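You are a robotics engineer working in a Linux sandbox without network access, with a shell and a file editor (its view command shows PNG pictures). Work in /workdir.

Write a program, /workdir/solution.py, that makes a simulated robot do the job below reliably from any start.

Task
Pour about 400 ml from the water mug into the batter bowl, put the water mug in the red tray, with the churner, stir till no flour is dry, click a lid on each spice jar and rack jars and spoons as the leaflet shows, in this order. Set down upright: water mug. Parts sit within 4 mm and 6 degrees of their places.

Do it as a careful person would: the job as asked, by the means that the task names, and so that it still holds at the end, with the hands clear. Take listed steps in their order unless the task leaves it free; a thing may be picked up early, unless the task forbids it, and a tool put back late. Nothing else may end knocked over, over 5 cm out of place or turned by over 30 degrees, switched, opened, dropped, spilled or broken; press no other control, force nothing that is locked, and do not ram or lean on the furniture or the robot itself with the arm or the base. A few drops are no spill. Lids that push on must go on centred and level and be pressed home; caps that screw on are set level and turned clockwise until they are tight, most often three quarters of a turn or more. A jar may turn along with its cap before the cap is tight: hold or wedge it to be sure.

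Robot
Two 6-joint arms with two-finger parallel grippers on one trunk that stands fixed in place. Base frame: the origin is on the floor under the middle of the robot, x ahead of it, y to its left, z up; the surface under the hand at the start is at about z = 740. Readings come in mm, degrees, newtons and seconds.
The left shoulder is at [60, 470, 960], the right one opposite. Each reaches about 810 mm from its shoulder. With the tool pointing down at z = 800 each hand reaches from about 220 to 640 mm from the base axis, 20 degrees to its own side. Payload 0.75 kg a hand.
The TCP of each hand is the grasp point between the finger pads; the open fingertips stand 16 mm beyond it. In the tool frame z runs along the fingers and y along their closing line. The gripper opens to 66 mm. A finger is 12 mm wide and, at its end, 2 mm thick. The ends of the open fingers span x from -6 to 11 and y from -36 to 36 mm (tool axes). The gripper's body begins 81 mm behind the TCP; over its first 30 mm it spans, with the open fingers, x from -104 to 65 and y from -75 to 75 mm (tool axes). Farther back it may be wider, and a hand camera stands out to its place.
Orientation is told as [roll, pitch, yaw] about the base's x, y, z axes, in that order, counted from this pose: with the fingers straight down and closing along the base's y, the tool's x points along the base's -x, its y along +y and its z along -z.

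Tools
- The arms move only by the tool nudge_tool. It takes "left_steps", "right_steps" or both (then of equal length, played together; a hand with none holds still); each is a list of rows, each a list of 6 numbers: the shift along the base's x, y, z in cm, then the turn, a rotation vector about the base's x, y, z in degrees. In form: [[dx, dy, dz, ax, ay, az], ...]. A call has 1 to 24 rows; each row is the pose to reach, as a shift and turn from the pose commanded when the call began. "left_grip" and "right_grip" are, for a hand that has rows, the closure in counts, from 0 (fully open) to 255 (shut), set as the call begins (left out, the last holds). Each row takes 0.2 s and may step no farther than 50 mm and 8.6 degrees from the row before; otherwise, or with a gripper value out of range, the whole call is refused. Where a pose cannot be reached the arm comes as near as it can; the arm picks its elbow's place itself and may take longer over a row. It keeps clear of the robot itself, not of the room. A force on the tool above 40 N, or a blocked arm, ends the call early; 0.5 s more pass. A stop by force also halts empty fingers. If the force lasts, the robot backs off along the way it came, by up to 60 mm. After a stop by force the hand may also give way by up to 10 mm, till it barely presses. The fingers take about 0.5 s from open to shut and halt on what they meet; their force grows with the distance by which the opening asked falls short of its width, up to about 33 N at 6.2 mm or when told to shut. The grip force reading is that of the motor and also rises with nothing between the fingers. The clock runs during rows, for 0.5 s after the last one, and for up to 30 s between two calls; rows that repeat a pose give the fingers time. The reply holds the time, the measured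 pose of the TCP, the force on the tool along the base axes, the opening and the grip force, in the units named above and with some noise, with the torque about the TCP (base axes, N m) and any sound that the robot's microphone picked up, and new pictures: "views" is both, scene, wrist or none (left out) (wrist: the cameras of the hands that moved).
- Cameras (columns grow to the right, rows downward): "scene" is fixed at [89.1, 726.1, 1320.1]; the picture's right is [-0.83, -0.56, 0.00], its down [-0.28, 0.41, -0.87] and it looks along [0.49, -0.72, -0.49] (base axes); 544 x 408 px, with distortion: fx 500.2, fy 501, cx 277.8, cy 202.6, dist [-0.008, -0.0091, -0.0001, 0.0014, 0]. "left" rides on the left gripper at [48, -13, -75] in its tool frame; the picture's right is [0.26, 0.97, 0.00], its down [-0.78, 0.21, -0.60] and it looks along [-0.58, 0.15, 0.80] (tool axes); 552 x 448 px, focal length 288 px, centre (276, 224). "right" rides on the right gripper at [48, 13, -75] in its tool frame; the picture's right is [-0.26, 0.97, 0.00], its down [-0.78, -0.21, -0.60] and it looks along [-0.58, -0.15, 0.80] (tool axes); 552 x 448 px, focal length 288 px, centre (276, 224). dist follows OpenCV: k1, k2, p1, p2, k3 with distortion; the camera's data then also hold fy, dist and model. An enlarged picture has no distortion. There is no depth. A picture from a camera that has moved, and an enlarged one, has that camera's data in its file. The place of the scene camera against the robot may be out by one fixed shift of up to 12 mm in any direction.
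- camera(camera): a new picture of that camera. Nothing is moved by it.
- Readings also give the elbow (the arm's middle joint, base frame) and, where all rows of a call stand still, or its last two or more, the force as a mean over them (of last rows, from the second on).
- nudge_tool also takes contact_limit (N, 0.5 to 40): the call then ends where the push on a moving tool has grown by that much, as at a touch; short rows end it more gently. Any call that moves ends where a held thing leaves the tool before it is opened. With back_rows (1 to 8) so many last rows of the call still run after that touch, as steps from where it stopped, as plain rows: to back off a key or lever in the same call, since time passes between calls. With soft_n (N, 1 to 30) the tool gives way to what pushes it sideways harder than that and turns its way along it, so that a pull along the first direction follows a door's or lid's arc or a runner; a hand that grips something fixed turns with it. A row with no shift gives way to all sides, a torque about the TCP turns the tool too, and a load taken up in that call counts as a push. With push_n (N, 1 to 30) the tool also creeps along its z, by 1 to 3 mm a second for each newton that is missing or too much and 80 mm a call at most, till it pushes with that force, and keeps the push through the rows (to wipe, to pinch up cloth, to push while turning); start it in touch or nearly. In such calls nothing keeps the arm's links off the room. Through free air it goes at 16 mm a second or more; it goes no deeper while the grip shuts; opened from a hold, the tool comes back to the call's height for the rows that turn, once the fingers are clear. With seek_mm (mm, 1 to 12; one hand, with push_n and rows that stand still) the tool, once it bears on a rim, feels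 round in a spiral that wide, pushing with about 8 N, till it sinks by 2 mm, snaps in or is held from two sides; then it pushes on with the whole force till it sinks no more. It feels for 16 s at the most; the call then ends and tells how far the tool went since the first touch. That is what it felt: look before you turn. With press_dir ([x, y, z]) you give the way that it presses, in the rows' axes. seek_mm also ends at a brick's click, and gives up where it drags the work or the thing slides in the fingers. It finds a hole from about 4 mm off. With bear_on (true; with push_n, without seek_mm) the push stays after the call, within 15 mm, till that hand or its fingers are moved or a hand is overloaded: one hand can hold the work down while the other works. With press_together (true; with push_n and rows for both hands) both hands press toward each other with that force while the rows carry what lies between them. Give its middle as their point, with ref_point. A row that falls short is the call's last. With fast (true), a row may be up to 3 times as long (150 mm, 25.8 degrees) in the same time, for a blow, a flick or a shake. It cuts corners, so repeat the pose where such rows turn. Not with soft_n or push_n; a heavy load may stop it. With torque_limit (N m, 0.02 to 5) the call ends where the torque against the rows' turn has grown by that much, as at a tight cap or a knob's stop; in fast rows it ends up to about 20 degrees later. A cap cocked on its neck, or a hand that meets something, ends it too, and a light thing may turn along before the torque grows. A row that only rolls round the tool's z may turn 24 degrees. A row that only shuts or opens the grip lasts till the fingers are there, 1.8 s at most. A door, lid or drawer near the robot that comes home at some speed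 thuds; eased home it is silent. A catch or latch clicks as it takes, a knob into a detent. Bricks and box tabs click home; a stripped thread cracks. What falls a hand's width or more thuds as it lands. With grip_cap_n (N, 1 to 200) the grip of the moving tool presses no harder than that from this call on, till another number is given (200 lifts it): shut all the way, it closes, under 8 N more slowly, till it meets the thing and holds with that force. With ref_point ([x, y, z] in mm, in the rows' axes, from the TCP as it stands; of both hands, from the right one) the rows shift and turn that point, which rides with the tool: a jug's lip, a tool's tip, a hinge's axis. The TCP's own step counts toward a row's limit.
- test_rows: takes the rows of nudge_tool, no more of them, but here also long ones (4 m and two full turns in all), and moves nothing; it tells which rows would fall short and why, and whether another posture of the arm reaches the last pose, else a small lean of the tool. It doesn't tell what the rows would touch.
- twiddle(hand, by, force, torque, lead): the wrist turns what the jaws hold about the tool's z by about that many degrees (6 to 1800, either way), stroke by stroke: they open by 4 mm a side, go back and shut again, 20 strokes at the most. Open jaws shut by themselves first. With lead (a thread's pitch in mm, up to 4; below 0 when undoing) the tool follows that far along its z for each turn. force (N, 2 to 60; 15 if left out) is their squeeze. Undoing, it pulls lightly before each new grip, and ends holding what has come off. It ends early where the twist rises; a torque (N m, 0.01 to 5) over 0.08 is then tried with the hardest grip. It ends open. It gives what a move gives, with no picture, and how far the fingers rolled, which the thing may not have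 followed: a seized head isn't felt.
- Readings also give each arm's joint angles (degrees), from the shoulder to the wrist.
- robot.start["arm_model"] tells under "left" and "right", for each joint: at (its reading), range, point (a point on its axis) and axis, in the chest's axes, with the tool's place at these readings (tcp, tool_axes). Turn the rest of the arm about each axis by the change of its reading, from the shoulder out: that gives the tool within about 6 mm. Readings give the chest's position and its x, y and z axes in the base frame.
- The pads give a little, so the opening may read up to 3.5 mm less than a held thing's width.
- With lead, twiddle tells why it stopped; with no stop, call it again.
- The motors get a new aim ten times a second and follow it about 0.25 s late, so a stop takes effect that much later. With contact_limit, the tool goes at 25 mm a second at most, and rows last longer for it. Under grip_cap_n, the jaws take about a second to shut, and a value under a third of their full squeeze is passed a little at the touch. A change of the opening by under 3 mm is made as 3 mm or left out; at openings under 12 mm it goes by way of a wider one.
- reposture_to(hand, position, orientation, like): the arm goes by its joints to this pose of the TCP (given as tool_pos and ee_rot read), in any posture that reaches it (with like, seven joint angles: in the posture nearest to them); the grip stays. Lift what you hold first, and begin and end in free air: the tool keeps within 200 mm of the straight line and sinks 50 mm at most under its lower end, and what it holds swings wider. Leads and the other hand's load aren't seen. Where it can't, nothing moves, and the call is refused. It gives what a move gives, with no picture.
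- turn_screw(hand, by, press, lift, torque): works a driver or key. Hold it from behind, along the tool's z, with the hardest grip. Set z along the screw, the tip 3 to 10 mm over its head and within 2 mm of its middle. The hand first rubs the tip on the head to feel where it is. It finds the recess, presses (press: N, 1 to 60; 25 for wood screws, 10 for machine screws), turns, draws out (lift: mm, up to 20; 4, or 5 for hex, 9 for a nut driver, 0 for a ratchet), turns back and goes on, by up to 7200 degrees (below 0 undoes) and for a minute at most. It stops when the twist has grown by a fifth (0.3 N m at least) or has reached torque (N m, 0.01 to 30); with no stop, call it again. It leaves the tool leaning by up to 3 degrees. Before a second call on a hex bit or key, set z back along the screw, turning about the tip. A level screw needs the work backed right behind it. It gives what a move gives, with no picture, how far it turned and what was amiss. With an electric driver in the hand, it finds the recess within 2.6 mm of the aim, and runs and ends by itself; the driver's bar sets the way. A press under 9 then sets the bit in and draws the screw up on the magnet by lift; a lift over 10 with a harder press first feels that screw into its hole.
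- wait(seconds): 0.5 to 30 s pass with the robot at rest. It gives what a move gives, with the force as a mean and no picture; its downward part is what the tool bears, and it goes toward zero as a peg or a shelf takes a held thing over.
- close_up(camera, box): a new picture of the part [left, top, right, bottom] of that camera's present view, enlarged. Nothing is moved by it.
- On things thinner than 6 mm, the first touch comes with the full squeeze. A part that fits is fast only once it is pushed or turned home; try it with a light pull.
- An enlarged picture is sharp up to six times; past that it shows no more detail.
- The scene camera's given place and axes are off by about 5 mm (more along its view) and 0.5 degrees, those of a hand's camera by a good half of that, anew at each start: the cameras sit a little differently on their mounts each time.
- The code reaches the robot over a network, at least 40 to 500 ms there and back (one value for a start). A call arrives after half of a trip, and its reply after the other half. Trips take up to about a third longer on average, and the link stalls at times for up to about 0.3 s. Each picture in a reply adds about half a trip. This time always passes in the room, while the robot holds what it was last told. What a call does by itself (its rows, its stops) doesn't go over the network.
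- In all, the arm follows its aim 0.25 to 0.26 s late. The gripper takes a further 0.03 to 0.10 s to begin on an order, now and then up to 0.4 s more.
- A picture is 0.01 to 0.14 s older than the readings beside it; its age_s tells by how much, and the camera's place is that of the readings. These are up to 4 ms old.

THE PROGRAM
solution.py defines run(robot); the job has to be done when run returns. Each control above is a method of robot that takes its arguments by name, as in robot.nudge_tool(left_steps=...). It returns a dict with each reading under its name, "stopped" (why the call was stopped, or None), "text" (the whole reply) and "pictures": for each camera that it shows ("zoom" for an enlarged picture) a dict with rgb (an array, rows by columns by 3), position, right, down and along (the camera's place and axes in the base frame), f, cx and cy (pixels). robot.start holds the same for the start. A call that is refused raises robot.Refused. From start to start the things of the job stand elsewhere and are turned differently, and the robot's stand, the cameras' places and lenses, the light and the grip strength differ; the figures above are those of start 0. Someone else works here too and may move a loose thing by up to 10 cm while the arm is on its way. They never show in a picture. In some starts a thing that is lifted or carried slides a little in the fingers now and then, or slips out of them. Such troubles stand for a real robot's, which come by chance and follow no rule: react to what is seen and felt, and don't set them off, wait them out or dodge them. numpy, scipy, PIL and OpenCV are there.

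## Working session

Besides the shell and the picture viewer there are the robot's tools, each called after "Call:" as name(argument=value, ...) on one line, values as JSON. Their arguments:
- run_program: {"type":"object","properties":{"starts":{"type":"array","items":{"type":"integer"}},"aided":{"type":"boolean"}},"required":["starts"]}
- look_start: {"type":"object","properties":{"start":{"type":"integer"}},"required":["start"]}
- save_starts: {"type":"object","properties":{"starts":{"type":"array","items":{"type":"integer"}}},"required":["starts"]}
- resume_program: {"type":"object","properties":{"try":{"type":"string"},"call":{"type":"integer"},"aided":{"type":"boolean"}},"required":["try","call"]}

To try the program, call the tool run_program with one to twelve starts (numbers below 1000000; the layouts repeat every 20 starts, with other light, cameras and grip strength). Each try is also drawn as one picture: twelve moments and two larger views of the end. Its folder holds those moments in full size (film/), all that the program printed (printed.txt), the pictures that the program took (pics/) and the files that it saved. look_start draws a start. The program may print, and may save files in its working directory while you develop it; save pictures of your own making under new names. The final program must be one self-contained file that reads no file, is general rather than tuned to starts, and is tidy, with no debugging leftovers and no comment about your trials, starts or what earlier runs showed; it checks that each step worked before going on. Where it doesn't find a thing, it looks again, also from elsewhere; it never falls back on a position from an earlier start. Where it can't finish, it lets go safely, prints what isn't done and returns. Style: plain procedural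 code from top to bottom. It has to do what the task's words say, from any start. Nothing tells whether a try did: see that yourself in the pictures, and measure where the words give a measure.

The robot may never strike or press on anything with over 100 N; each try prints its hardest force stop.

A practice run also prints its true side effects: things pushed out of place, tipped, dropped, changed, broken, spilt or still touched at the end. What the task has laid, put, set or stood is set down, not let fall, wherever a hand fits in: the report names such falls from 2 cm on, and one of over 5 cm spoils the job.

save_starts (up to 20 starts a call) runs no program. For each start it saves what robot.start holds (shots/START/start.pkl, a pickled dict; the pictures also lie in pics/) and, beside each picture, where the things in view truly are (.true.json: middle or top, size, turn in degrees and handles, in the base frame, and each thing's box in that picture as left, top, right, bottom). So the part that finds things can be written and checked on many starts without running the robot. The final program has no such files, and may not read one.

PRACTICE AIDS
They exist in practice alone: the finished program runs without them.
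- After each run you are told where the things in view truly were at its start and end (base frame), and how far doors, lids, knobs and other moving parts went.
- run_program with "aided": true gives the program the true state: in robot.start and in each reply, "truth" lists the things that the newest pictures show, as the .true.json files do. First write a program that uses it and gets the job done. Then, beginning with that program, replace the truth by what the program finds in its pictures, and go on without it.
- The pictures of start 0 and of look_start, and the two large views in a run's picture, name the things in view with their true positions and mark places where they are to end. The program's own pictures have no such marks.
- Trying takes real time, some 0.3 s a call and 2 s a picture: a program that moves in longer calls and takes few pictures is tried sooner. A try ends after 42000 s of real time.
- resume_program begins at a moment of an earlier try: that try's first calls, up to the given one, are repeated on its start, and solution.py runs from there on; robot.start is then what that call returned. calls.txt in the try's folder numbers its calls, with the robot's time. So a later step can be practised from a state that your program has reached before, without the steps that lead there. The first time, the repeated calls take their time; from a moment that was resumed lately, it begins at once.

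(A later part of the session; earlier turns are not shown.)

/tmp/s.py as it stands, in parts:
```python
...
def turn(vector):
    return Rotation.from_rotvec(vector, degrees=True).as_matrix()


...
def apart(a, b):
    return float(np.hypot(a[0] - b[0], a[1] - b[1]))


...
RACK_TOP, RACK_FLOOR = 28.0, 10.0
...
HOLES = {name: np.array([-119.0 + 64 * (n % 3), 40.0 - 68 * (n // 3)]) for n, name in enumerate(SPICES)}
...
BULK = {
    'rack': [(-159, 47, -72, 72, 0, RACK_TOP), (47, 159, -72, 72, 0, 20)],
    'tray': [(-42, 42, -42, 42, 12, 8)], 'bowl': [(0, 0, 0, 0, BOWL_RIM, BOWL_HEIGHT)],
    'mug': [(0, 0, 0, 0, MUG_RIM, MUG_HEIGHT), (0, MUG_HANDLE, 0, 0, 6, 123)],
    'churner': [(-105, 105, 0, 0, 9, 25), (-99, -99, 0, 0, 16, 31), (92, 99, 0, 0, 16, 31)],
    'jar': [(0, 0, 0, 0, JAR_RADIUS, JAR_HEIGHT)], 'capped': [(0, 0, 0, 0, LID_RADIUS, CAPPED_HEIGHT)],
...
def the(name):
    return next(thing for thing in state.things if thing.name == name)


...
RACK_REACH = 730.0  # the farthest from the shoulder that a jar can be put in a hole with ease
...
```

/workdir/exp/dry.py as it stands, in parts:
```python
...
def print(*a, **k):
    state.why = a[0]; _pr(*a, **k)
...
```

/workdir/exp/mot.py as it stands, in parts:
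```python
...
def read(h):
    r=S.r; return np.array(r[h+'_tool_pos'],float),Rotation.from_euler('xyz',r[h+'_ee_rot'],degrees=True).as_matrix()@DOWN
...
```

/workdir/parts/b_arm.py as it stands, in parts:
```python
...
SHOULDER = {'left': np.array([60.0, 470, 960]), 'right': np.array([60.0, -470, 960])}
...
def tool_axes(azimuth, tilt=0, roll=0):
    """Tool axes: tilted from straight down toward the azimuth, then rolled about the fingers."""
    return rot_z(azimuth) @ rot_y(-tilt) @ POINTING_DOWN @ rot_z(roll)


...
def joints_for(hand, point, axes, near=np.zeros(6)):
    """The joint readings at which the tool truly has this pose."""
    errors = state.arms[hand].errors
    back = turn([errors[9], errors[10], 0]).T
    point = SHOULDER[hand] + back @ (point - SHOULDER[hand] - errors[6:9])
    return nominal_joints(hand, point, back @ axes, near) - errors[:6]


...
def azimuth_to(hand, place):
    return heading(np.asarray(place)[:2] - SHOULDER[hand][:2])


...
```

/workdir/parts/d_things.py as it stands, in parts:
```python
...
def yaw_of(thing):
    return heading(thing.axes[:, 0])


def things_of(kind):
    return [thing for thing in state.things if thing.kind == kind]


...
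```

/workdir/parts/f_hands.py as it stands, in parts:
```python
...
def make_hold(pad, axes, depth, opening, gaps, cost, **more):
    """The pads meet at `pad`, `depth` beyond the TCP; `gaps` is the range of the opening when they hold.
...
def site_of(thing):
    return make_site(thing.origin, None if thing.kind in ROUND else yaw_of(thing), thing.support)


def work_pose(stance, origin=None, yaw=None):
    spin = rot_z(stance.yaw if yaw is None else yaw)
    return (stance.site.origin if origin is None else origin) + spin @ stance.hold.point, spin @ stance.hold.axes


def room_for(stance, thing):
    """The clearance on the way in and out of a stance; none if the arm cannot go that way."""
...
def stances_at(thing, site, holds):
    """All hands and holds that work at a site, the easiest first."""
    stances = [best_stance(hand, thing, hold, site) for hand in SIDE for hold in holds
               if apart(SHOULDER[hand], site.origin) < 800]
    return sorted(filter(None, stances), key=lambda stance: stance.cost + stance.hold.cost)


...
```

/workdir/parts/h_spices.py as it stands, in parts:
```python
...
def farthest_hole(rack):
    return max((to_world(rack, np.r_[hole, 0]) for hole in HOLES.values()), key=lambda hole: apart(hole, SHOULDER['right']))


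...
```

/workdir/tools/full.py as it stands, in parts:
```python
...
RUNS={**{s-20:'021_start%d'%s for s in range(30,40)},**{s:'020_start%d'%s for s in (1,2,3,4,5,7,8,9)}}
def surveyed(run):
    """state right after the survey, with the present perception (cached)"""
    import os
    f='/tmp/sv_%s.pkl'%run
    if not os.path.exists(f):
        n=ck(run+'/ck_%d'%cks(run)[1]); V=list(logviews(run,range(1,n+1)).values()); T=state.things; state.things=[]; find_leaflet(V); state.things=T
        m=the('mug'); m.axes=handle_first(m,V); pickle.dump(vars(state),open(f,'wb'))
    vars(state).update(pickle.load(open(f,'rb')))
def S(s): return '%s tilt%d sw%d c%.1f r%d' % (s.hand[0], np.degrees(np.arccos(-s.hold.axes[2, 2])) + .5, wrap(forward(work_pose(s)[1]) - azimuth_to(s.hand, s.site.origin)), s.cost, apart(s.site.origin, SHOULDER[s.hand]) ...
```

```bash
cd /workdir; cat parts/dbg.py; cat tools/full.py; cat /tmp/b.py; cat tools/ed.py
```

```text
# ---- development harness
import pickle, time, traceback, os, sys
np.set_printoptions(precision=1, suppress=True, linewidth=200)
LOG = []
DBG = open('dbg.txt', 'w', buffering=1) if os.getcwd().startswith('/workdir/runs') else sys.stdout
def D(*a): print('[%d]' % getattr(getattr(state, 'robot', None), 'n', 0), *['%.1f' % x if isinstance(x, (float, np.floating)) else x for x in a], file=DBG)
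class Proxy:
    def __init__(s, r, n=0): s._r = r; s.start = r.start; s.Refused = r.Refused; s.n = n; s.truth = []; s.last = None; s.t = 0
    def __getattr__(s, name):
        f = getattr(s._r, name)
        def g(**k):
            try: r = f(**k)
            except s.Refused as e: s.n += 1; D('REFUSED', name, str(e)[:200]); LOG.append((name, k, None)); raise
            s.n += 1; d = dict(r); s.t = r.get('t', s.t)
            if 'left_tool_pos' in r: s.last = r
            if r.get('truth') and d.get('pictures'): s.truth = r['truth']
            if d.get('pictures'):
                d['pictures'] = {c: dict(p, rgb=cv2.imencode('.png', np.ascontiguousarray(p['rgb']))[1]) for c, p in d['pictures'].items()}
            extra = [l for l in r['text'].split('\n') if not l.startswith(('t:', 'left_', 'right_', 'chest', 'picture', 'truth', 'left joints', 'right joints', 'stops so far')) and l.strip()]
            if extra and name != 'camera' and name != 'close_up': D('TEXT', ' / '.join(extra)[:300])
            LOG.append((name, k, d)); return r
        return g
def dump(): pickle.dump((dict(state.robot.start), LOG), open('log.pkl', 'wb'))
def checkpoint(tag):
    d = {k: v for k, v in vars(state).items() if k not in ('robot',)}
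    pickle.dump((state.robot.n, d), open('ck_%d.pkl' % state.robot.n, 'wb'))
def restore(robot, path):
    n, d = pickle.load(open('/workdir/runs/' + path + '.pkl', 'rb')); vars(state).update(d); state.robot = Proxy(robot, n)
def F(h): return np.array(state.robot.last[h + '_wrist_force'])
def S(s): return '%s tilt%d sw%d c%.1f r%d' % (s.hand[0], np.degrees(np.arccos(-s.hold.axes[2, 2])) + .5, wrap(forward(work_pose(s)[1]) - azimuth_to(s.hand, s.site.origin)), s.cost, apart(s.site.origin, SHOULDER[s.hand]))
def TR(thing):
    w = {'capped': thing.name, 'jar': thing.name}.get(thing.kind, thing.kind); T = [t for t in state.robot.truth if w in t['name'] and 'centre' in t]
    if not T: return ''
    t = min(T, key=lambda t: apart(t['centre'], thing.origin)); return 'TRUE %s yaw %s tilt %s z %s' % (t['centre'], t['yaw'], t.get('tilt'), t.get('foot_top_z'))
def hook(name, before=None, after=None):
    f = globals()[name]
    def g(*a, **k):
        pre = before(*a, **k) if before else None
        r = f(*a, **k)
        if after: after(pre, r, *a, **k)
        return r
    globals()[name] = g
def rel(s, o): p, a = held_pose(s.hand); return np.r_[(p - o) @ rot_z(s.yaw), np.degrees(a[:2, 2] @ rot_z(s.yaw)[:2, :2])]
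_sight = sight
def sight(view, thing, spread, reaches=(8, 4, 2.5), *a):
    fit = _sight(view, thing, spread, reaches, *a)
    if reaches[0] > 8: D('  sight', thing.name, fit and 'match %.2f shown %.2f' % (fit.match, fit.shown), fit and to_local(thing, fit.origin), fit and turn_vector(thing.axes.T @ fit.axes), 'd', length(view.place - thing.origin))
    return fit
hook('match_rim', None, lambda p, r, v, o, *a: D('  rim', r[0], r[1] - o))
hook('water_line', None, lambda p, r, v, m: D('  level', r[0], '%.3f' % r[1], water_up_to(r[0])))
hook('grip', lambda t, s: D('GRIP', t.name, S(s)), lambda p, r, t, s: D('  gap', state.arms[s.hand].gap, 'off', state.arms[s.hand].grasp.origin + s.hold.axes.T @ s.hold.point, F(s.hand)))
hook('hover', lambda s, o, h: D('PUT', state.arms[s.hand].load.name, S(s)))
hook('lower', lambda s, o, a, b: rel(s, o), lambda p, r, s, o, a, b: D('  lower', a, b, p, '->', rel(s, o), F(s.hand)))
hook('bear_down', None, lambda p, r, h, f, rest: D('  bear', f, tool_pose(h)[0][2] - TABLE, F(h), state.arms[h].gap))
hook('dry_flour', None, lambda p, r, h: D('  dry %.4f' % r))
hook('find_in', None, lambda p, r, v: D('FIND', len(v), [(t.name, t.status) for t in state.things if t.status in ('lost', 'missing')]))
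hook('inspect', None, lambda p, r, h, t, *a: D('  seen', t.name, t.origin[:2], yaw_of(t), TR(t)))
hook('survey', None, lambda p, r: D('SURVEY', [(t.name, t.status) for t in state.things if t.status != 'known'], [a.errors[:6] for a in state.arms.values()]))
hook('attempt', lambda w, *a: (checkpoint(w), D('=====', w, 'sim', state.robot.t, 'cpu', time.process_time())))
_print = print
def print(*a, **k):
    if 'file' in k: return _print(*a, **k)
    D('!!!', *a)
    if a[0].startswith(('Not', 'All')): _print(*a)
_run = run
def run(robot):
    try: main(robot)
    except Exception: D(traceback.format_exc()[-1200:]); _print('CRASH')
    D('END sim', state.robot.t, 'cpu', time.process_time()); dump()
def main(robot): _run(Proxy(robot))
# offline helpers with all parts
exec(open('/workdir/tools/off.py').read())
for _f in sorted(glob.glob('/workdir/parts/[e-z]_*.py')): exec(compile(open(_f).read(),_f,'exec'))
def pics(run,calls,first=0):
    st,log=pickle.load(open(f'/workdir/runs/{run}/log.pkl','rb'))
    return [list(dec(p)['rgb'][...,::-1] for p in log[c-1-first][2]['pictures'].values())[0] for c in calls]
def cks(run): return sorted(int(f.split('_')[-1][:-4]) for f in glob.glob('/workdir/runs/%s/ck_*'%run))
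def ck_at(run,call): return ck(run+'/ck_%d'%max(c for c in cks(run) if c<=call))
RUNS={**{s-20:'021_start%d'%s for s in range(30,40)},**{s:'020_start%d'%s for s in (1,2,3,4,5,7,8,9)}}
def surveyed(run):
    """state right after the survey, with the present perception (cached)"""
    import os
    f='/tmp/sv_%s.pkl'%run
    if not os.path.exists(f):
        n=ck(run+'/ck_%d'%cks(run)[1]); V=list(logviews(run,range(1,n+1)).values()); T=state.things; state.things=[]; find_leaflet(V); state.things=T
        m=the('mug'); m.axes=handle_first(m,V); pickle.dump(vars(state),open(f,'wb'))
    vars(state).update(pickle.load(open(f,'rb')))
def S(s): return '%s tilt%d sw%d c%.1f r%d' % (s.hand[0], np.degrees(np.arccos(-s.hold.axes[2, 2])) + .5, wrap(forward(work_pose(s)[1]) - azimuth_to(s.hand, s.site.origin)), s.cost, apart(s.site.origin, SHOULDER[s.hand])) if s else None
exec(open('/workdir/tools/full.py').read())
np.set_printoptions(precision=1)
for L in sorted(RUNS):
    surveyed(RUNS[L]); rack=the('rack'); t=time.time()
    o=[]
    for j in things_of('jar'):
        g=make_site(j.origin+LID_SEAT*UP,None,j); p=stances_at(the('lid 1'),g,HOLDS['lid'])
        if not p or p[0].hold.cost>2.5 or p[0].cost>2: o.append('JAR %s %s'%(j.name,S(p[0]) if p else None))
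    for j in things_of('lid'):
        p=stances_at(j,site_of(j),HOLDS['lid'])
        if not p or p[0].hold.cost>2.5 or p[0].cost>2: o.append('%s %s'%(j.name,S(p[0]) if p else None))
    for j in things_of('lid'): j.status='used'
    for j in things_of('jar'): j.kind='capped'
    ex=apart(farthest_hole(rack),SHOULDER['right'])-RACK_REACH
    if ex>=8:
        p=stances_at(rack,site_of(rack),HOLDS['rack']); o.append('RACK %d %s'%(ex,p and S(p[0])))
    for j in things_of('capped'): j.origin=rack_site(HOLES[j.name]).origin; j.support=rack
    for sp in things_of('spoon'):
        s='r%d psi%d c%.1f'%(apart(sp.origin,SHOULDER['right']),wrap(yaw_of(sp)-180-azimuth_to('right',sp.origin)),pick_cost(sp,0))
        for _ in range(3):
            angles = [angle for angle in (-70, -50, -30, 30, 50, 70) if push_path(sp, angle)]
            angle = min(angles + [0], key=lambda angle: pick_cost(sp, angle) + (3 if angle else 0))
            if pick_cost(sp, 0) > 20 and angles: angle = min(angles, key=lambda angle: pick_cost(sp, angle))
            if not angle: break
            foot=to_world(sp,SPOON_FOOT); sp.origin=foot+rot_z(angle)@(sp.origin-foot); sp.axes=rot_z(angle)@sp.axes; s+=' >%d c%.1f'%(angle,pick_cost(sp,0))
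        if '>' in s or pick_cost(sp,0)>5: o.append(s)
    print(L,' | '.join(o),'%.0fs'%(time.time()-t))
def sub(f,*pairs):
    f='/workdir/parts/'+f; s=open(f).read()
    for a,b in zip(pairs[::2],pairs[1::2]):
        assert s.count(a)==1,(f,s.count(a),a); s=s.replace(a,b)
    open(f,'w').write(s)
```

```bash
cd /workdir; cat > /tmp/r.py <<'E'
exec(open('/workdir/tools/full.py').read())
np.set_printoptions(precision=1)
import sys
print(HOLES, BULK['rack'])
def rh(walls,leans,sides,facings=(90,)):
    for w,lean,sideways,f in product(walls,leans,sides,facings):
        axes = turn([0, sideways, 0]) @ tool_axes(f, lean)
        yield make_hold((w[0], w[1], RACK_FLOOR + 2.5 + abs(axes[2]) @ [6, 16, 7]), axes, 9, 31, (14, 25), lean / 15 + abs(sideways) / 5, tag=(w,lean,sideways,f))
for L in sorted(RUNS):
    surveyed(RUNS[L]); rack=the('rack')
    for j in things_of('lid'): j.status='used'
    for j in things_of('jar'): j.kind='capped'
    ex=apart(farthest_hole(rack),SHOULDER['right'])-RACK_REACH
    if ex>=8:
        print(L,'excess %d'%ex,'rack',rack.origin,'yaw %.0f'%yaw_of(rack),'az',azimuth_to('right',rack.origin))
        p=stances_at(rack,site_of(rack),list(rh([(-23,-28),(-87,-28),(-23,40)],(0,10,20,30,40,50),(0,8,15,22))))
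        for s in p[:6]: print('   ',S(s),s.hold.tag,'%.1f'%(s.cost+s.hold.cost),'room %.1f'%room_for(s,rack), joints_for(s.hand,*work_pose(s)))
E
python /tmp/r.py
```

```text
{'turmeric': array([-119.,   40.]), 'chilli': array([-55.,  40.]), 'mustard': array([ 9., 40.]), 'salt': array([-119.,  -28.]), 'cumin': array([-55., -28.]), 'coriander': array([  9., -28.])} [(-159, 47, -72, 72, 0, 28.0), (47, 159, -72, 72, 0, 20)]
2 excess 46 rack [ 707.6 -223.7  740. ] yaw -88 az 20.82083560880314
    r tilt30 sw-19 c0.8 r692 ((-23, -28), 30, 0, 90) 2.8 room 17.7 [ 28.5  62.1  48.1 -21.8  44.3  37.5]
    r tilt40 sw-19 c1.0 r692 ((-23, -28), 40, 0, 90) 3.7 room 11.4 [ 29.8  57.8  61.3 -40.2  29.9  55.8]
    r tilt31 sw-19 c0.1 r692 ((-23, -28), 30, 8, 90) 3.7 room 13.0 [ 26.2  59.1  54.  -12.2  37.1  32.7]
    r tilt33 sw-19 c0.5 r692 ((-23, -28), 30, 15, 90) 5.5 room 9.4 [24.1 57.4 58.1 -1.  31.7 25.3]
    r tilt41 sw-19 c1.3 r692 ((-87, -28), 40, 8, 90) 5.6 room 28.7 [ 33.6  62.6  51.3 -31.5  31.1  54.9]
    r tilt40 sw-19 c3.0 r692 ((-87, -28), 40, 0, 90) 5.6 room 33.1 [ 35.5  66.1  44.1 -36.6  40.   54.2]
3 excess 57 rack [633.9 -91.9 740. ] yaw -88 az 33.38108999838409
    r tilt25 sw-31 c6.2 r687 ((-23, -28), 20, 15, 90) 10.5 room 4.2 [36.4 64.6 40.   0.7 50.4 35.3]
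4 excess 22 rack [ 640.  -173.5  740. ] yaw -95 az 27.074267847273436
    r tilt20 sw-31 c2.5 r651 ((-23, -28), 20, 0, 90) 3.8 room 8.8 [ 34.2  63.1  42.4 -13.4  59.8  43.3]
    r tilt21 sw-31 c1.3 r651 ((-23, -28), 20, 8, 90) 4.2 room 7.7 [32.  58.1 52.6 -6.6 49.2 40.8]
    r tilt18 sw-31 c1.1 r651 ((-23, -28), 10, 15, 90) 4.8 room 23.3 [27.9 61.8 44.1  9.2 58.2 29.2]
    r tilt24 sw-31 c0.2 r651 ((-23, -28), 10, 22, 90) 5.3 room 23.0 [25.9 58.7 51.6 18.2 51.1 22.5]
    r tilt33 sw-31 c0.5 r651 ((-87, -28), 30, 15, 90) 5.5 room 12.4 [ 37.6  60.7  50.9 -15.2  38.   55.1]
    r tilt25 sw-31 c1.4 r651 ((-23, -28), 20, 15, 90) 5.7 room 7.5 [30.1 55.  59.4  1.4 41.2 35.9]
8 excess 14 rack [ 636.3 -172.6  740. ] yaw -91 az 27.294644299555465
    r tilt20 sw-27 c0.3 r648 ((-23, -28), 20, 0, 90) 1.7 room 52.9 [ 34.4  60.3  48.  -14.9  54.2  43.7]
    r tilt30 sw-27 c0.6 r648 ((-23, -28), 30, 0, 90) 2.6 room 38.0 [ 36.4  55.2  61.6 -28.   40.1  56.3]
    r tilt21 sw-27 c0.1 r648 ((-23, -28), 20, 8, 90) 3.1 room 50.8 [32.1 56.3 56.2 -7.  45.1 39.8]
    r tilt31 sw-27 c0.4 r648 ((-23, -28), 30, 8, 90) 4.0 room 35.5 [ 34.2  52.1  67.8 -21.3  30.9  53.8]
    r tilt18 sw-27 c0.4 r648 ((-23, -28), 10, 15, 90) 4.1 room 55.0 [28.  60.4 46.7  8.4 55.6 28.4]
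    r tilt31 sw-27 c0.7 r648 ((-87, -28), 30, 8, 90) 4.3 room 36.0 [ 39.5  61.   49.5 -20.7  41.3  56. ]
9 excess 13 rack [ 638.8 -170.3  740. ] yaw -88 az 27.376626302370685
    r tilt20 sw-24 c0.2 r651 ((-23, -28), 20, 0, 90) 1.6 room 23.5 [ 34.4  59.6  50.2 -16.8  55.3  38.4]
    r tilt30 sw-24 c0.6 r651 ((-23, -28), 30, 0, 90) 2.6 room 19.3 [ 36.2  54.6  63.7 -29.9  40.6  51.1]
    r tilt21 sw-24 c0.1 r651 ((-23, -28), 20, 8, 90) 3.0 room 17.7 [32.  56.  57.4 -8.2 47.  33.8]
    r tilt31 sw-24 c0.4 r651 ((-23, -28), 30, 8, 90) 4.0 room 14.2 [ 33.9  51.8  69.1 -21.8  32.1  47.1]
    r tilt31 sw-24 c0.4 r651 ((-87, -28), 30, 8, 90) 4.0 room 11.4 [ 39.5  59.7  53.2 -22.4  41.4  50.9]
    r tilt18 sw-24 c0.4 r651 ((-23, -28), 10, 15, 90) 4.1 room 22.3 [28.  60.7 46.8  6.8 58.9 22.7]
11 excess 54 rack [628.8 -93.9 740. ] yaw -90 az 33.47278783337666
    r tilt31 sw-33 c1.8 r681 ((-23, -28), 30, 8, 90) 5.4 room 8.9 [ 40.7  62.5  46.7 -18.9  44.5  55.4]
    r tilt33 sw-33 c0.6 r681 ((-23, -28), 30, 15, 90) 5.6 room 9.9 [ 39.   59.   54.4 -13.3  35.2  53.9]
    r tilt29 sw-33 c0.4 r681 ((-23, -28), 20, 22, 90) 6.1 room 23.8 [34.9 60.9 48.7  8.9 41.9 35.7]
    r tilt37 sw-33 c0.2 r681 ((-23, -28), 30, 22, 90) 6.6 room 11.2 [37.3 56.6 60.5 -4.7 26.7 48.9]
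    r tilt25 sw-33 c2.4 r681 ((-23, -28), 20, 15, 90) 6.7 room 22.8 [36.7 64.6 40.   0.  50.7 41.3]
    r tilt45 sw-33 c2.8 r681 ((-87, -28), 40, 22, 90) 9.8 room 9.0 [ 44.9  64.9  47.3 -30.6  28.6  77.1]
12 excess 48 rack [ 648.3 -130.1  740. ] yaw -91 az 30.01762693553643
    r tilt25 sw-30 c0.3 r679 ((-23, -28), 20, 15, 90) 4.6 room 22.8 [32.9 60.7 47.9  0.8 45.3 40.5]
    r tilt31 sw-30 c1.9 r679 ((-23, -28), 30, 8, 90) 5.5 room 7.1 [ 36.9  58.6  54.5 -19.3  38.3  56.3]
    r tilt21 sw-30 c2.7 r679 ((-23, -28), 20, 8, 90) 5.6 room 19.5 [34.8 64.9 38.7 -6.7 54.3 44.4]
    r tilt29 sw-30 c0.1 r679 ((-23, -28), 20, 22, 90) 5.9 room 26.1 [31.  58.  54.6 10.7 37.9 33.7]
    r tilt33 sw-30 c1.2 r679 ((-23, -28), 30, 15, 90) 6.2 room 8.1 [ 35.2  55.8  60.7 -12.4  29.9  53.2]
    r tilt37 sw-30 c0.3 r679 ((-23, -28), 30, 22, 90) 6.7 room 10.6 [33.4 53.9 65.8 -1.5 22.3 45.8]
13 excess 32 rack [ 649.8 -153.6  740. ] yaw -87 az 28.21198813267564
    r tilt30 sw-25 c0.5 r669 ((-23, -28), 30, 0, 90) 2.5 room 24.6 [ 37.1  59.   53.9 -28.   44.   48.3]
    r tilt21 sw-25 c0.7 r669 ((-23, -28), 20, 8, 90) 3.6 room 36.8 [33.1 61.3 46.3 -8.4 51.3 33.7]
    r tilt31 sw-25 c0.3 r669 ((-23, -28), 30, 8, 90) 3.9 room 29.9 [ 35.   55.8  60.5 -20.5  35.2  45.3]
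    r tilt40 sw-25 c1.6 r669 ((-23, -28), 40, 0, 90) 4.3 room 10.5 [ 38.9  55.9  64.8 -48.1  32.9  68.3]
    r tilt25 sw-25 c0.1 r669 ((-23, -28), 20, 15, 90) 4.4 room 43.4 [31.  58.4 52.7  0.4 44.4 28.3]
    r tilt20 sw-25 c3.5 r669 ((-23, -28), 20, 0, 90) 4.9 room 29.4 [ 35.3  66.4  36.  -16.2  61.1  36.9]
15 excess 50 rack [603.  -73.3 740. ] yaw -92 az 36.15082317014342
    r tilt31 sw-38 c1.5 r672 ((-23, -28), 30, 8, 90) 5.1 room 43.0 [ 44.5  62.9  46.  -23.1  46.4  62. ]
    r tilt40 sw-38 c2.7 r672 ((-23, -28), 40, 0, 90) 5.4 room 34.0 [ 48.3  64.9  46.1 -41.6  48.6  73.9]
    r tilt33 sw-38 c0.5 r672 ((-23, -28), 30, 15, 90) 5.5 room 38.2 [ 42.9  58.9  54.7 -19.6  36.2  62.7]
    r tilt41 sw-38 c1.4 r672 ((-23, -28), 40, 8, 90) 5.7 room 28.1 [ 46.9  60.3  55.5 -42.4  38.2  80.7]
    r tilt29 sw-38 c0.1 r672 ((-23, -28), 20, 22, 90) 5.9 room 45.5 [38.7 59.6 51.6  3.5 39.4 43.5]
    r tilt25 sw-38 c1.9 r672 ((-23, -28), 20, 15, 90) 6.2 room 48.8 [40.4 63.5 42.4 -4.3 49.3 48.1]
18 excess 9 rack [ 646.6 -185.8  740. ] yaw -86 az 25.8472205182234
    r tilt20 sw-22 c0.2 r651 ((-23, -28), 20, 0, 90) 1.5 room 38.4 [ 33.2  58.8  51.4 -15.2  52.2  33.1]
    r tilt30 sw-22 c0.5 r651 ((-23, -28), 30, 0, 90) 2.5 room 24.1 [ 34.9  53.6  65.  -27.7  36.8  45.3]
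    r tilt30 sw-22 c1.0 r651 ((-87, -28), 30, 0, 90) 3.0 room 24.2 [ 40.4  62.   48.  -26.5  46.8  46.9]
    r tilt21 sw-22 c0.1 r651 ((-23, -28), 20, 8, 90) 3.0 room 40.8 [30.8 55.6 57.8 -6.  44.8 27.8]
    r tilt31 sw-22 c0.3 r651 ((-23, -28), 30, 8, 90) 3.9 room 28.0 [ 32.5  51.2  69.9 -18.1  29.1  39.7]
    r tilt31 sw-22 c0.3 r651 ((-87, -28), 30, 8, 90) 3.9 room 22.6 [ 38.3  58.1  55.8 -19.8  37.4  45.1]
19 excess 54 rack [ 697.2 -175.3  740. ] yaw -84 az 24.822448773459428
    r tilt41 sw-18 c8.8 r702 ((-87, -28), 40, 8, 90) 13.1 room 1.8 [ 35.5  65.5  45.1 -24.9  34.7  46.9]
```

```bash
cd /workdir; cat parts/d_things.py
```

```text
# ------------------------------------------------------------------ things
# A thing's frame has its origin under its middle. Its x runs along a handle or
# a shaft; the rack's x runs toward the spoon slots and its y toward the back.
# The leaflet's origin is at the middle of its front edge, with x toward the back.

LID_RADIUS, LID_HEIGHT = 23.95, 14.5
JAR_RADIUS, JAR_HEIGHT = 21.0, 58.0
SPICE_RADIUS, SPICE_HEIGHT = 19.0, 42.7
CAPPED_HEIGHT = 61.0
MUG_RIM, MUG_HEIGHT = 42.3, 129.0
MUG_HANDLE = np.array([(50.0, 113), (56, 113), (62, 112), (69, 108), (73, 99), (73, 85), (73, 72), (73, 59)])  # x and height
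BOWL_RIM, BOWL_HEIGHT = 92.0, 81.0
RACK_TOP, RACK_FLOOR = 28.0, 14.0
TRAY_FLOOR = 5.0
SHAFT_HEIGHT = 15.5
LEAFLET_HALF, LEAFLET_HEIGHT, LEAFLET_LEAN = 215.0, 275.0, 0.42
HOLES = {name: np.array([-119.0 + 64 * (n % 3), 40.0 - 68 * (n // 3)]) for n, name in enumerate(SPICES)}
LABEL = np.array([26.4, 6.1, 0])
SLOTS = (np.array([74.5, 0.0]), np.array([128.0, 0.0]))
CHURNER_ENDS = {-1: ((-114, 9), (-104, 15.5)), 1: ((114, 13), (111, 15.5))}  # rings: x and radius
SPOON_RIM = np.array([[-59, 0, 13.5], [-56, 11, 14.3], [-46.5, 19, 14.3], [-35, 22.5, 14.3], [-24, 23, 14.2], [-12, 20, 15.5],
                      [-2, 14, 18], [10, 10.7, 22.5], [25, 8.8, 26.7], [40, 7.7, 30], [54, 6.7, 33.3], [60, 0, 34]])

# Patches that make up the look of each kind from above: weight, colour (None: the thing's own),
# height, a core box (x from, x to, half width) and the range of distances from that box.
PATCHES = {
    'leaflet': [(1, 'china', 2, 2, 16, LEAFLET_HALF, 0, 1), (-1, 'china', 2, -14, -3, LEAFLET_HALF, 0, 1)],
    'rack': [(1, 'teak', 25, -155, 155, 68, 0, 1), (-1, 'teak', 25, -159, 159, 72, 6, 18)],
    'tray': [(1, 'red', 3, -30, 30, 30, 0, 20), (-1, 'red', 3, -30, 30, 30, 28, 38)],
    'bowl': [(0.6, 'flour', 14, 0, 0, 0, 0, 42), (-0.3, 'flour', 14, 0, 0, 0, 60, 75),
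             (-0.8, 'table', 80, 0, 0, 0, 87, 92), (0.8, 'table', 80, 0, 0, 0, 95, 100)],
    'mug': [(1, 'mug', 128, 0, 0, 0, 0, 37), (-1, 'mug', 128, 0, 0, 0, 46, 54)],
    'churner': [(0.8, 'wood', 15, -80, 80, 0, 0, 6), (-0.8, 'wood', 15, -100, 100, 0, 20, 26)]
    + [patch for x in (-99, 99) for patch in ((-0.3, 'table', 15, x, x, 0, 0, 14), (0.3, 'table', 15, x, x, 0, 19, 24))],
    'jar': [(1, None, 34, 0, 0, 0, 0, 17), (-1, None, 34, 0, 0, 0, 33, 41)],
    'spoon': [(0.5, 'china', 12, -30, -25, 0, 0, 19), (0.5, 'china', 26, 12, 50, 0, 0, 5),
              (-0.5, 'china', 12, -34, -25, 0, 27, 33), (-0.5, 'china', 26, 20, 52, 0, 13, 19)],
}
for kind, top in (('lid', LID_HEIGHT), ('capped', CAPPED_HEIGHT)):
    PATCHES[kind] = [(1, 'steel', top, 0, 0, 0, 0, 21), (-1, 'steel', top, 0, 0, 0, 27, 33),
                     (-0.2, 'table', top, 0, 0, 0, 0, 21), (0.2, 'table', top, 0, 0, 0, 27, 33)]
SEARCH_TURNS = {'leaflet': np.arange(-24, 25, 1.5), 'rack': np.arange(-120, -59, 2), 'tray': np.arange(0, 90, 6),
                'churner': np.arange(0, 180, 2), 'spoon': np.arange(0, 360, 5)}
# Room that each kind takes up: core box (x from, x to, y from, y to), margin round it, height.
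BULK = {
    'rack': [(-159, 47, -72, 72, 0, RACK_TOP), (47, 159, -72, 72, 0, 20)],
    'tray': [(-44, 44, -44, 44, 14, 10)], 'bowl': [(0, 0, 0, 0, BOWL_RIM, BOWL_HEIGHT)],
    'mug': [(0, 0, 0, 0, MUG_RIM, MUG_HEIGHT), (0, 76, 0, 0, 6, 121)],
    'churner': [(-105, 105, 0, 0, 9, 25), (-99, -99, 0, 0, 16, 31), (92, 99, 0, 0, 16, 31)],
    'jar': [(0, 0, 0, 0, JAR_RADIUS, JAR_HEIGHT)], 'capped': [(0, 0, 0, 0, LID_RADIUS, CAPPED_HEIGHT)],
    'lid': [(0, 0, 0, 0, LID_RADIUS, LID_HEIGHT)],
    'spoon': [(-36, -24, 0, 0, 23, 18), (0, 52, 0, 0, 8, 36)],
}
EDGE_NOISE = {'lid': 0.3, 'capped': 0.4, 'rack': 0.4, 'mug': 0.6, 'jar': 0.7, 'spoon': 0.9, 'tray': 1.2, 'churner': 1.2}
# Blur moves all edges of a thing out or in together, so that part of a misfit counts little.
BLUR_SHARE = 0.8
CELL = 2.5


def to_world(thing, points):
    return thing.origin + np.asarray(points, float) @ thing.axes.T


def to_local(thing, points):
    return (points - thing.origin) @ thing.axes


def yaw_of(thing):
    return heading(thing.axes[:, 0])


def things_of(kind):
    return [thing for thing in state.things if thing.kind == kind]


def the(name):
    return next(thing for thing in state.things if thing.name == name)


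def known_things(*but):
    return [thing for thing in state.things if thing.status == 'known' and not any(thing is other for other in but)]


def posed(thing, origin, axes):
    """A stand-in for a thing in another pose."""
    return Record(**{**vars(thing), 'origin': origin, 'axes': axes})


def part_points(x0, x1, y0, y1, margin, top):
    around = np.array([direction(angle) for angle in range(0, 360, 45)])
    return np.concatenate([np.array([x, y, z]) + margin * around for x in np.linspace(x0, x1, 1 + int((x1 - x0) / 30 + 0.9))
                           for y in np.linspace(y0, y1, 1 + int((y1 - y0) / 30 + 0.9)) for z in (0, top)])


def bulk_points(thing):
    """Points on the foot and the top of a thing, in its frame."""
    return np.concatenate([part_points(*part) for part in BULK[thing.kind]])


def box_distance(x, y, x0, x1, y0, y1):
    return np.hypot(x - np.clip(x, x0, x1), y - np.clip(y, y0, y1))


def side_distance(thing, points):
    """Distance of points from a thing as seen from above."""
    local = to_local(thing, points)
    return np.min([box_distance(local[..., 0], local[..., 1], *part[:4]) - part[4] for part in BULK[thing.kind]], 0)


def plan_view(views, colour, height):
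    """How much each table cell looks like a colour at this height, over all views."""
    grid = table_grid(CELL) + height * UP
    total, seen = np.zeros(grid.shape[:2]), np.zeros(grid.shape[:2])
    for view in views:
        pixels, rays = project(view, grid), view.place - grid
        weight = sample(view.free, pixels) * np.clip(2.5 * unit(rays)[..., 2] - 1, 0, 1)
        total += weight * sample(likeness(view.colour, colour), pixels)
        seen += weight
    return total / (seen + 0.1)


def search(thing, views, ruled_out):
    """The best match for a thing on the table, outside the known ones: score, place and yaw."""
    grid = table_grid(CELL)
    room = np.ones(grid.shape[:2], bool)
    for place in ruled_out:
        room &= length(grid - at(place, 0)) > 30
    if state.leaflet:
        local = to_local(state.leaflet, grid)
        room &= (local[..., 0] < -10) | (abs(local[..., 1]) > LEAFLET_HALF + 10)
    for other in known_things():
        if other is not thing.support and other.support is not thing:
            room &= side_distance(other, grid) > 8
    patches = PATCHES[thing.kind]
    maps = {key: plan_view(views, key[0] or thing.name, key[1]) for key in {patch[1:3] for patch in patches}}
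    reach = max(max(-patch[3], patch[4]) + patch[5] + patch[7] for patch in patches)
    x, y = np.mgrid[-reach // CELL:1 - -reach // CELL, -reach // CELL:1 - -reach // CELL] * CELL
    best = (-9, None, 0)
    for yaw in SEARCH_TURNS.get(thing.kind, [0]):
        u, v, _ = np.tensordot(rot_z(-yaw), [x, y, 0 * x], 1)
        kernels = dict.fromkeys(maps, 0)
        for weight, colour, height, x0, x1, half, inner, outer in patches:
            gap = box_distance(u, v, x0, x1, -half, half)
            patch = (gap >= inner) & (gap <= outer)
            kernels[colour, height] = kernels[colour, height] + weight * patch / patch.sum()
        score = room * sum(cv2.filter2D(maps[key], -1, kernels[key], borderType=cv2.BORDER_CONSTANT) for key in maps)
        cell = np.unravel_index(score.argmax(), score.shape)
        if score[cell] > best[0]:
            best = (score[cell], grid[cell], yaw)
    return best


# ---------------------------------------------------------------- outlines
# An outline is a list of pieces: colour inside, points, their tangents and outward directions.

def arc(colour, radius, height, angles, centre=(0, 0)):
    out = np.array([direction(angle) for angle in angles])
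    return colour, np.r_[centre, height] + radius * out, np.cross(UP, out), out


def line(colour, start, end, out, count):
    start, end = np.array(start, float), np.array(end, float)
    points = np.linspace(start, end, count + 2)[1:-1]
    return colour, points, np.tile(unit(end - start), (count, 1)), np.tile(np.array(out, float), (count, 1))


def rod(colour, start, end, radius, eye, count):
    """Both sides of a round bar as seen from the eye."""
    start, end = np.array(start, float), np.array(end, float)
    along = unit(end - start)
    toward = eye - start - along * ((eye - start) @ along)
    sine = min(radius / length(toward), 0.9)
    outs = [sine * unit(toward) + s * np.sqrt(1 - sine ** 2) * np.cross(along, unit(toward)) for s in (1, -1)]
    return [line(colour, start + radius * out, end + radius * out, out, count) for out in outs]


def round_end(colour, rings, end, eye):
    """The tip of a turned shaft that lies along x, as seen from the eye."""
    points = np.array([(x, radius * np.cos(a), SHAFT_HEIGHT + radius * np.sin(a))
                       for x, radius in rings for a in np.radians(np.arange(0, 360, 5))])
    ray = unit(points.mean(0) - eye)
    aside = unit(np.cross(ray, (end, 0, 0)))
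    outs = np.array([np.cos(a) * np.cross(aside, ray) + np.sin(a) * aside for a in np.radians(np.linspace(-45, 45, 7))])
    return colour, points[(points @ outs.T).argmax(0)], np.cross(ray, outs), outs


def outline(thing, eye):
    """The edges of a thing that show from the eye, all in the thing's frame."""
    around = np.arange(0, 360, 12)
    if thing.kind == 'lid':
        return [arc('steel', LID_RADIUS, LID_HEIGHT, around)]
    if thing.kind == 'bowl':
        return [arc(None, BOWL_RIM, BOWL_HEIGHT, around)]
    if thing.kind == 'capped':
        return [arc('steel', LID_RADIUS, CAPPED_HEIGHT, around)]
    if thing.kind == 'jar':
        if np.hypot(eye[0], eye[1]) < 0.3 * (eye[2] - SPICE_HEIGHT):
            return [arc(thing.name, SPICE_RADIUS, SPICE_HEIGHT, around)]
        return [arc(thing.name, SPICE_RADIUS, SPICE_HEIGHT, heading(eye) + np.linspace(105, 255, 16))] \
            + rod(thing.name, (0, 0, 24), (0, 0, 38), JAR_RADIUS, eye, 4)
    if thing.kind == 'mug':
        return [arc('rim', MUG_RIM, MUG_HEIGHT, np.arange(20, 341, 8))] + rod(None, (48, 0, 113), (68, 0, 112), 5.5, eye, 4)
    if thing.kind == 'tray':
        return [line('red', rot_z(a) @ (58, -40, 9), rot_z(a) @ (58, 40, 9), direction(a), 7) for a in range(0, 360, 90)]
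    if thing.kind == 'churner':
        return rod('wood', (-84, 0, SHAFT_HEIGHT), (76, 0, SHAFT_HEIGHT), 7.5, eye, 12) \
            + [round_end('wood', rings, end, eye) for end, rings in CHURNER_ENDS.items()]
    if thing.kind == 'spoon':
        corners = np.r_[SPOON_RIM, SPOON_RIM[-2::-1] * [1, -1, 1]]
        return [line('china', a, b, unit(np.cross(UP, b - a)), 2) for a, b in zip(corners, corners[1:])]
    pieces = [line('teak', (-159, 72, RACK_TOP), (47, 72, RACK_TOP), (0, 1, 0), 14)]
    for x, y in HOLES.values():
        a, b, c, d = np.array([x, y - 33, RACK_TOP]) + np.array([[-1, -1, 0], [1, -1, 0], [1, 1, 0], [-1, 1, 0]]) * LABEL
        pieces += [line('china', a, b, (0, -1, 0), 5), line('china', b, c, (1, 0, 0), 3), line('china', c, d, (0, 1, 0), 5)]
    return pieces


def trace(view, colour, points, tangents, outs, reach):
    """Look for an edge across each point of an outline: its pixel, the normal, and whether it was found."""
    pixels = project(view, points)
    normals = unit(project(view, points + 0.2 * tangents) - pixels)[:, ::-1] * [1, -1]
    normals *= np.sign(((project(view, points + 0.2 * outs) - pixels) * normals).sum(1))[:, None]
    steps = np.arange(-reach - 3, reach + 3.01, 0.5)
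    across = pixels[:, None] + steps[:, None] * normals[:, None]
    rgb = sample(view.rgb, across)
    contrast = np.pad(length(rgb[:, 2:] - rgb[:, :-2]), ((0, 0), (1, 1)))
    if colour:
        inside = likeness(sample(view.colour, across), colour)
        drop = inside[:, 2:-10] - inside[:, 10:-2]
    else:
        drop = contrast[:, 6:-6] / 25
    index = np.arange(len(points))
    peak = (drop * (1 - 0.4 * (steps[6:-6] / reach) ** 2)).argmax(1)
    found = drop[index, peak] > 0.2
    window = peak[:, None] + np.arange(3, 10)
    peak = window[index, contrast[index[:, None], window].argmax(1)]
    before, top, after = (contrast[index, peak + k] for k in (-1, 0, 1))
    offset = steps[peak] + 0.5 * np.clip(0.5 * (before - after) / np.minimum(before - 2 * top + after, -1e-6), -1, 1)
    edges = pixels + offset[:, None] * normals
    return edges, normals, found & (sample(view.free, edges) > 0.99)


def edge_misfit(view, points, edges, normals):
    """Pixels from projected points to their edges, and how that changes as each point moves."""
    seen = (points - view.place) @ view.axes
    slope = np.c_[normals, -(normals * seen[:, :2]).sum(1) / seen[:, 2]] * view.f / seen[:, 2:]
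    return ((project(view, points) - edges) * normals).sum(1), slope @ view.axes.T


def shows_past(view, vessel, points):
    """Which points a jar or the mug leaves in sight."""
    radius, top = BULK[vessel.kind][0][4:]
    rays = view.place - points
    nearest = ((vessel.origin - points) * rays)[..., :2].sum(-1) / np.maximum((rays[..., :2] ** 2).sum(-1), 1)
    over_top = (vessel.origin[2] + top - points[..., 2]) / np.maximum(rays[..., 2], 1)
    passing = points + np.clip(nearest, 0, np.maximum(over_top, 0))[..., None] * rays - vessel.origin
    return (over_top <= 0) | (length(passing[..., :2]) > radius + 2)


def in_sight(view, thing, points):
    """Which points of a thing show in a view, with no jar or mug in front of them."""
    shown = shows(view, points)
    for other in known_things():
        if other.kind in ('jar', 'capped', 'mug') and other.number != thing.number:
            shown &= shows_past(view, other, points)
    return shown


def sight(view, thing, spread, reaches=(8, 4, 2.5), pivot=np.zeros(3)):
    """Fit a thing's outline to one view. It may shift (mm) along its axes and turn about a pivot by about `spread`."""
    fit = Record(origin=thing.origin, axes=thing.axes, thing=thing)
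    change = np.zeros(6)
    prior = np.maximum(np.array(spread, float), 1e-3) ** -2
    for reach in reaches:
        pieces = outline(thing, to_local(fit, view.place))
        local = np.concatenate([piece[1] for piece in pieces])
        shown = in_sight(view, thing, to_world(fit, local))
        if shown.sum() < 10:
            return None
        traced = [trace(view, colour, to_world(fit, p), t @ fit.axes.T, o @ fit.axes.T, reach if colour else min(reach, 3))
                  for colour, p, t, o in pieces]
        edges, normals, found = (np.concatenate(part) for part in zip(*traced))
        found &= shown
        for _ in range(3):
            misfit, slope = edge_misfit(view, to_world(fit, local), edges, normals)
            slope = slope @ fit.axes
            rows = np.c_[slope, np.radians(np.cross(local - pivot, slope))]
            weighted = rows.T * found / (1 + (3 * misfit / reach) ** 2)
            change = change - np.linalg.solve(weighted @ rows + np.diag(prior), weighted @ misfit + prior * change)
            fit.axes = thing.axes @ turn(change[3:])
            fit.origin = to_world(thing, pivot + change[:3]) - fit.axes @ pivot
    good = found & (abs(misfit) < 0.6 + 2 * EDGE_NOISE[thing.kind])
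    fit.local, fit.edges, fit.normals = local[good], edges[good], normals[good]
    fit.shown, fit.match = shown.mean(), good.sum() / shown.sum()
    return fit


def convincing(fit):
    return fit is not None and fit.match > 0.6 and fit.shown * fit.match > {'rack': 0.15, 'tray': 0.3}.get(fit.thing.kind, 0.45)


def loosen(thing, shift, yaw):
    """Forget where a thing is to within this much."""
    index = 34 + 3 * thing.number + np.arange(3)
    state.spread[index, index] += np.array([shift, shift, yaw]) ** 2


def absorb(views):
    """Refine the arms' errors and the things' places by the sightings in these views."""
    prior = np.linalg.inv(state.spread)
    moved = np.zeros(len(prior))
    jitter = np.diag(np.array([0.4] * 3 + [np.radians(0.08)] * 3) ** -2)
    for width in (8, 4, 2, 1.2):
        information, pull = prior.copy(), prior @ moved
        for view in views:
            rows, misfits, weights = [], [], []
            for fit in view.sightings:
                points = to_world(fit.thing, fit.local)
                misfit, slope = edge_misfit(view, points, fit.edges, fit.normals)
                row = np.zeros((len(points), 6 + len(prior)))
                row[:, :6] = -np.c_[slope, np.cross(points - view.place, slope)]
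                row[:, 40 + 3 * fit.thing.number:][:, :3] = \
                    np.c_[slope[:, :2], np.radians(np.cross(points - fit.thing.origin, slope)[:, 2])]
                noise = EDGE_NOISE[fit.thing.kind]
                misfit -= BLUR_SHARE * misfit.mean()
                rows.append(row - BLUR_SHARE * row.mean(0))
                misfits.append(misfit)
                weights.append(0.3 / noise ** 2 / (1 + (misfit / (width * 2 * noise)) ** 2))
            if not rows:
                continue
            rows = np.concatenate(rows)
            rows[:, 6:][:, error_slice(view.hand)] = rows[:, :6] @ camera_slopes(view)
            weighted = rows.T * np.concatenate(weights)
            square, push = weighted @ rows, weighted @ np.concatenate(misfits)
            share = square[6:, :6] @ np.linalg.inv(square[:6, :6] + jitter)
            information += square[6:, 6:] - share @ square[:6, 6:]
            pull += push[6:] - share @ push[:6]
        step = -np.linalg.solve(information, pull)
        moved += step
        adjust_errors(step, views)
        for thing, (x, y, yaw) in zip(state.things, step[34:].reshape(-1, 3)):
            thing.origin, thing.axes = thing.origin + [x, y, 0], rot_z(yaw) @ thing.axes
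    state.spread = np.linalg.inv(information)


def list_things():
    """Each thing is 'lost' till its place is 'known'; it may then be 'held', and a lid on its jar is 'used'."""
    names = [(kind, kind) for kind in ('rack', 'tray', 'bowl', 'mug', 'churner')] + [('jar', name) for name in SPICES] \
        + [('spoon', 'spoon %d' % n) for n in (1, 2)] + [('lid', 'lid %d' % n) for n in range(1, 7)]
    state.things = [Record(number=number, kind=kind, name=name, origin=at((0, 0), 0), axes=np.eye(3),
                           status='lost', support=None, home=None, snapped=False) for number, (kind, name) in enumerate(names)]


def sightings_of(thing, views, shift):
    fits = [sight(view, thing, (shift, shift, shift / 2, 0, 0, shift / 2)) for view in views
            if thing.kind != 'bowl' and unit(view.place - thing.origin)[2] > 0.5]
    return [fit for fit in fits if convincing(fit)]


def match_rim(views, origin, reach, step):
    """Search near a place for the faint rim of the glass bowl: how clearly it shows, and where the bowl stands."""
    shifts = np.arange(-reach, reach + 0.1, step)
    places = origin + np.stack(np.meshgrid(shifts, shifts, [0]), -1).reshape(-1, 1, 3)
    outs = np.array([direction(angle) for angle in range(0, 360, 3)])
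    total, count = 0, 20
    for view in views:
        rings = [places + (BOWL_RIM + out) * outs + (BOWL_HEIGHT - 2) * UP for out in (-0.7, 1.3, 3, 5)]
        rim, edge, near, far = (sample(view.rgb, project(view, ring)) for ring in rings)
        shown = shows(view, rings[1])
        total = total + ((np.minimum(length(rim - edge), 14) - np.minimum(length(near - far), 14)) * shown).sum(1)
        count = count + shown.sum(1)
    return (total / count).max(), places[(total / count).argmax(), 0]


def head_first(churner, views):
    """The churner's axes with x toward its head, the end that is fluted."""
    roughness = {}
    for end in (1, -1):
        patch = to_world(churner, [[(end * x, y, 26) for y in np.linspace(-9, 9, 19)] for x in (96, 100, 104)])
        looks = [sample(view.colour, project(view, patch))[..., 2].mean(0) for view in views
                 if shows(view, patch).all() and unit(view.place - patch[1, 9])[2] > 0.7]
        roughness[end] = np.mean([abs(np.diff(look[::2], 2)).mean() for look in looks] or [np.nan])
    return churner.axes @ rot_z(180 if roughness[-1] > roughness[1] else 0)


def handle_first(mug, views):
    """The mug's axes with x toward its handle: a bar that differs from what lies on both its sides."""
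    yaws = np.arange(0, 360, 3)
    points = mug.origin + MUG_HANDLE[:, :1] * np.array([direction(yaw) for yaw in yaws])[:, None] + MUG_HANDLE[:, 1:] * UP
    total, count = np.zeros(len(yaws)), 12
    for view in views:
        if unit(view.place - mug.origin)[2] > 0.5:
            aside = 10 * unit(np.cross(np.gradient(points, axis=1), points - view.place))
            bar, left, right = (sample(view.colour, project(view, points + k * aside)) * [3, 3, 1] for k in (0, 1, -1))
            to_left, to_right, between = np.minimum(length(np.array([bar - left, bar - right, left - right])), 0.6)
            shown = shows(view, points + aside) & shows(view, points - aside) & shows_past(view, mug, points)
            total, count = total + ((np.minimum(to_left, to_right) - between / 2) * shown).sum(1), count + shown.sum(1)
    return rot_z(yaws[(total / count).argmax()])


def place_things(views):
    """Search the views for all lost things. Gives those that were found."""
    lost = [thing for thing in state.things if thing.status == 'lost']
    for thing in lost:
        ruled_out = []
        if thing.kind == 'bowl' and thing.home:
            clarity, place = match_rim([view for view in views if unit(view.place - thing.origin)[2] > 0.7][:3]
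                                       or views[:1], thing.origin, 110, 2)
            if clarity > 1.8:
                thing.origin, thing.status = place, 'known'
        while thing.status == 'lost' and len(ruled_out) < 3:
            score, place, yaw = search(thing, views, ruled_out)
            if score < 0.22:
                break
            ruled_out.append(place)
            trial = posed(thing, place, rot_z(yaw))
            if thing.support and side_distance(thing.support, place) < 0:
                trial.origin = at(place, thing.origin[2] - TABLE)
            else:
                trial.support = None
            if thing.kind == 'mug':
                trial.axes = handle_first(trial, views)
            if thing.kind == 'bowl' or sightings_of(trial, views, 8):
                thing.origin, thing.support, thing.status = trial.origin, trial.support, 'known'
                thing.axes = head_first(trial, views) if thing.kind == 'churner' else trial.axes
    return [thing for thing in lost if thing.status == 'known']


def find_leaflet(views):
    state.leaflet = None
    score, place, yaw = search(Record(kind='leaflet', support=None), views, [])
    if score > 0.3:
        state.leaflet = Record(origin=place, axes=rot_z(yaw))


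def calibrate(views):
    """Find all things in the survey and fit the arms' errors and the places to it."""
    calibrate_roughly(views)
    for _ in range(2):
        list_things()
        find_leaflet(views)
        place_things(views)
        for shift in (8, 2):
            state.spread = np.diag(np.r_[np.tile(ERROR_SPREAD, 2), np.full(3 * len(state.things), 20)] ** 2)
            for view in views:
                view.sightings = [fit for thing in known_things() for fit in sightings_of(thing, [view], shift)]
            absorb(views)
```

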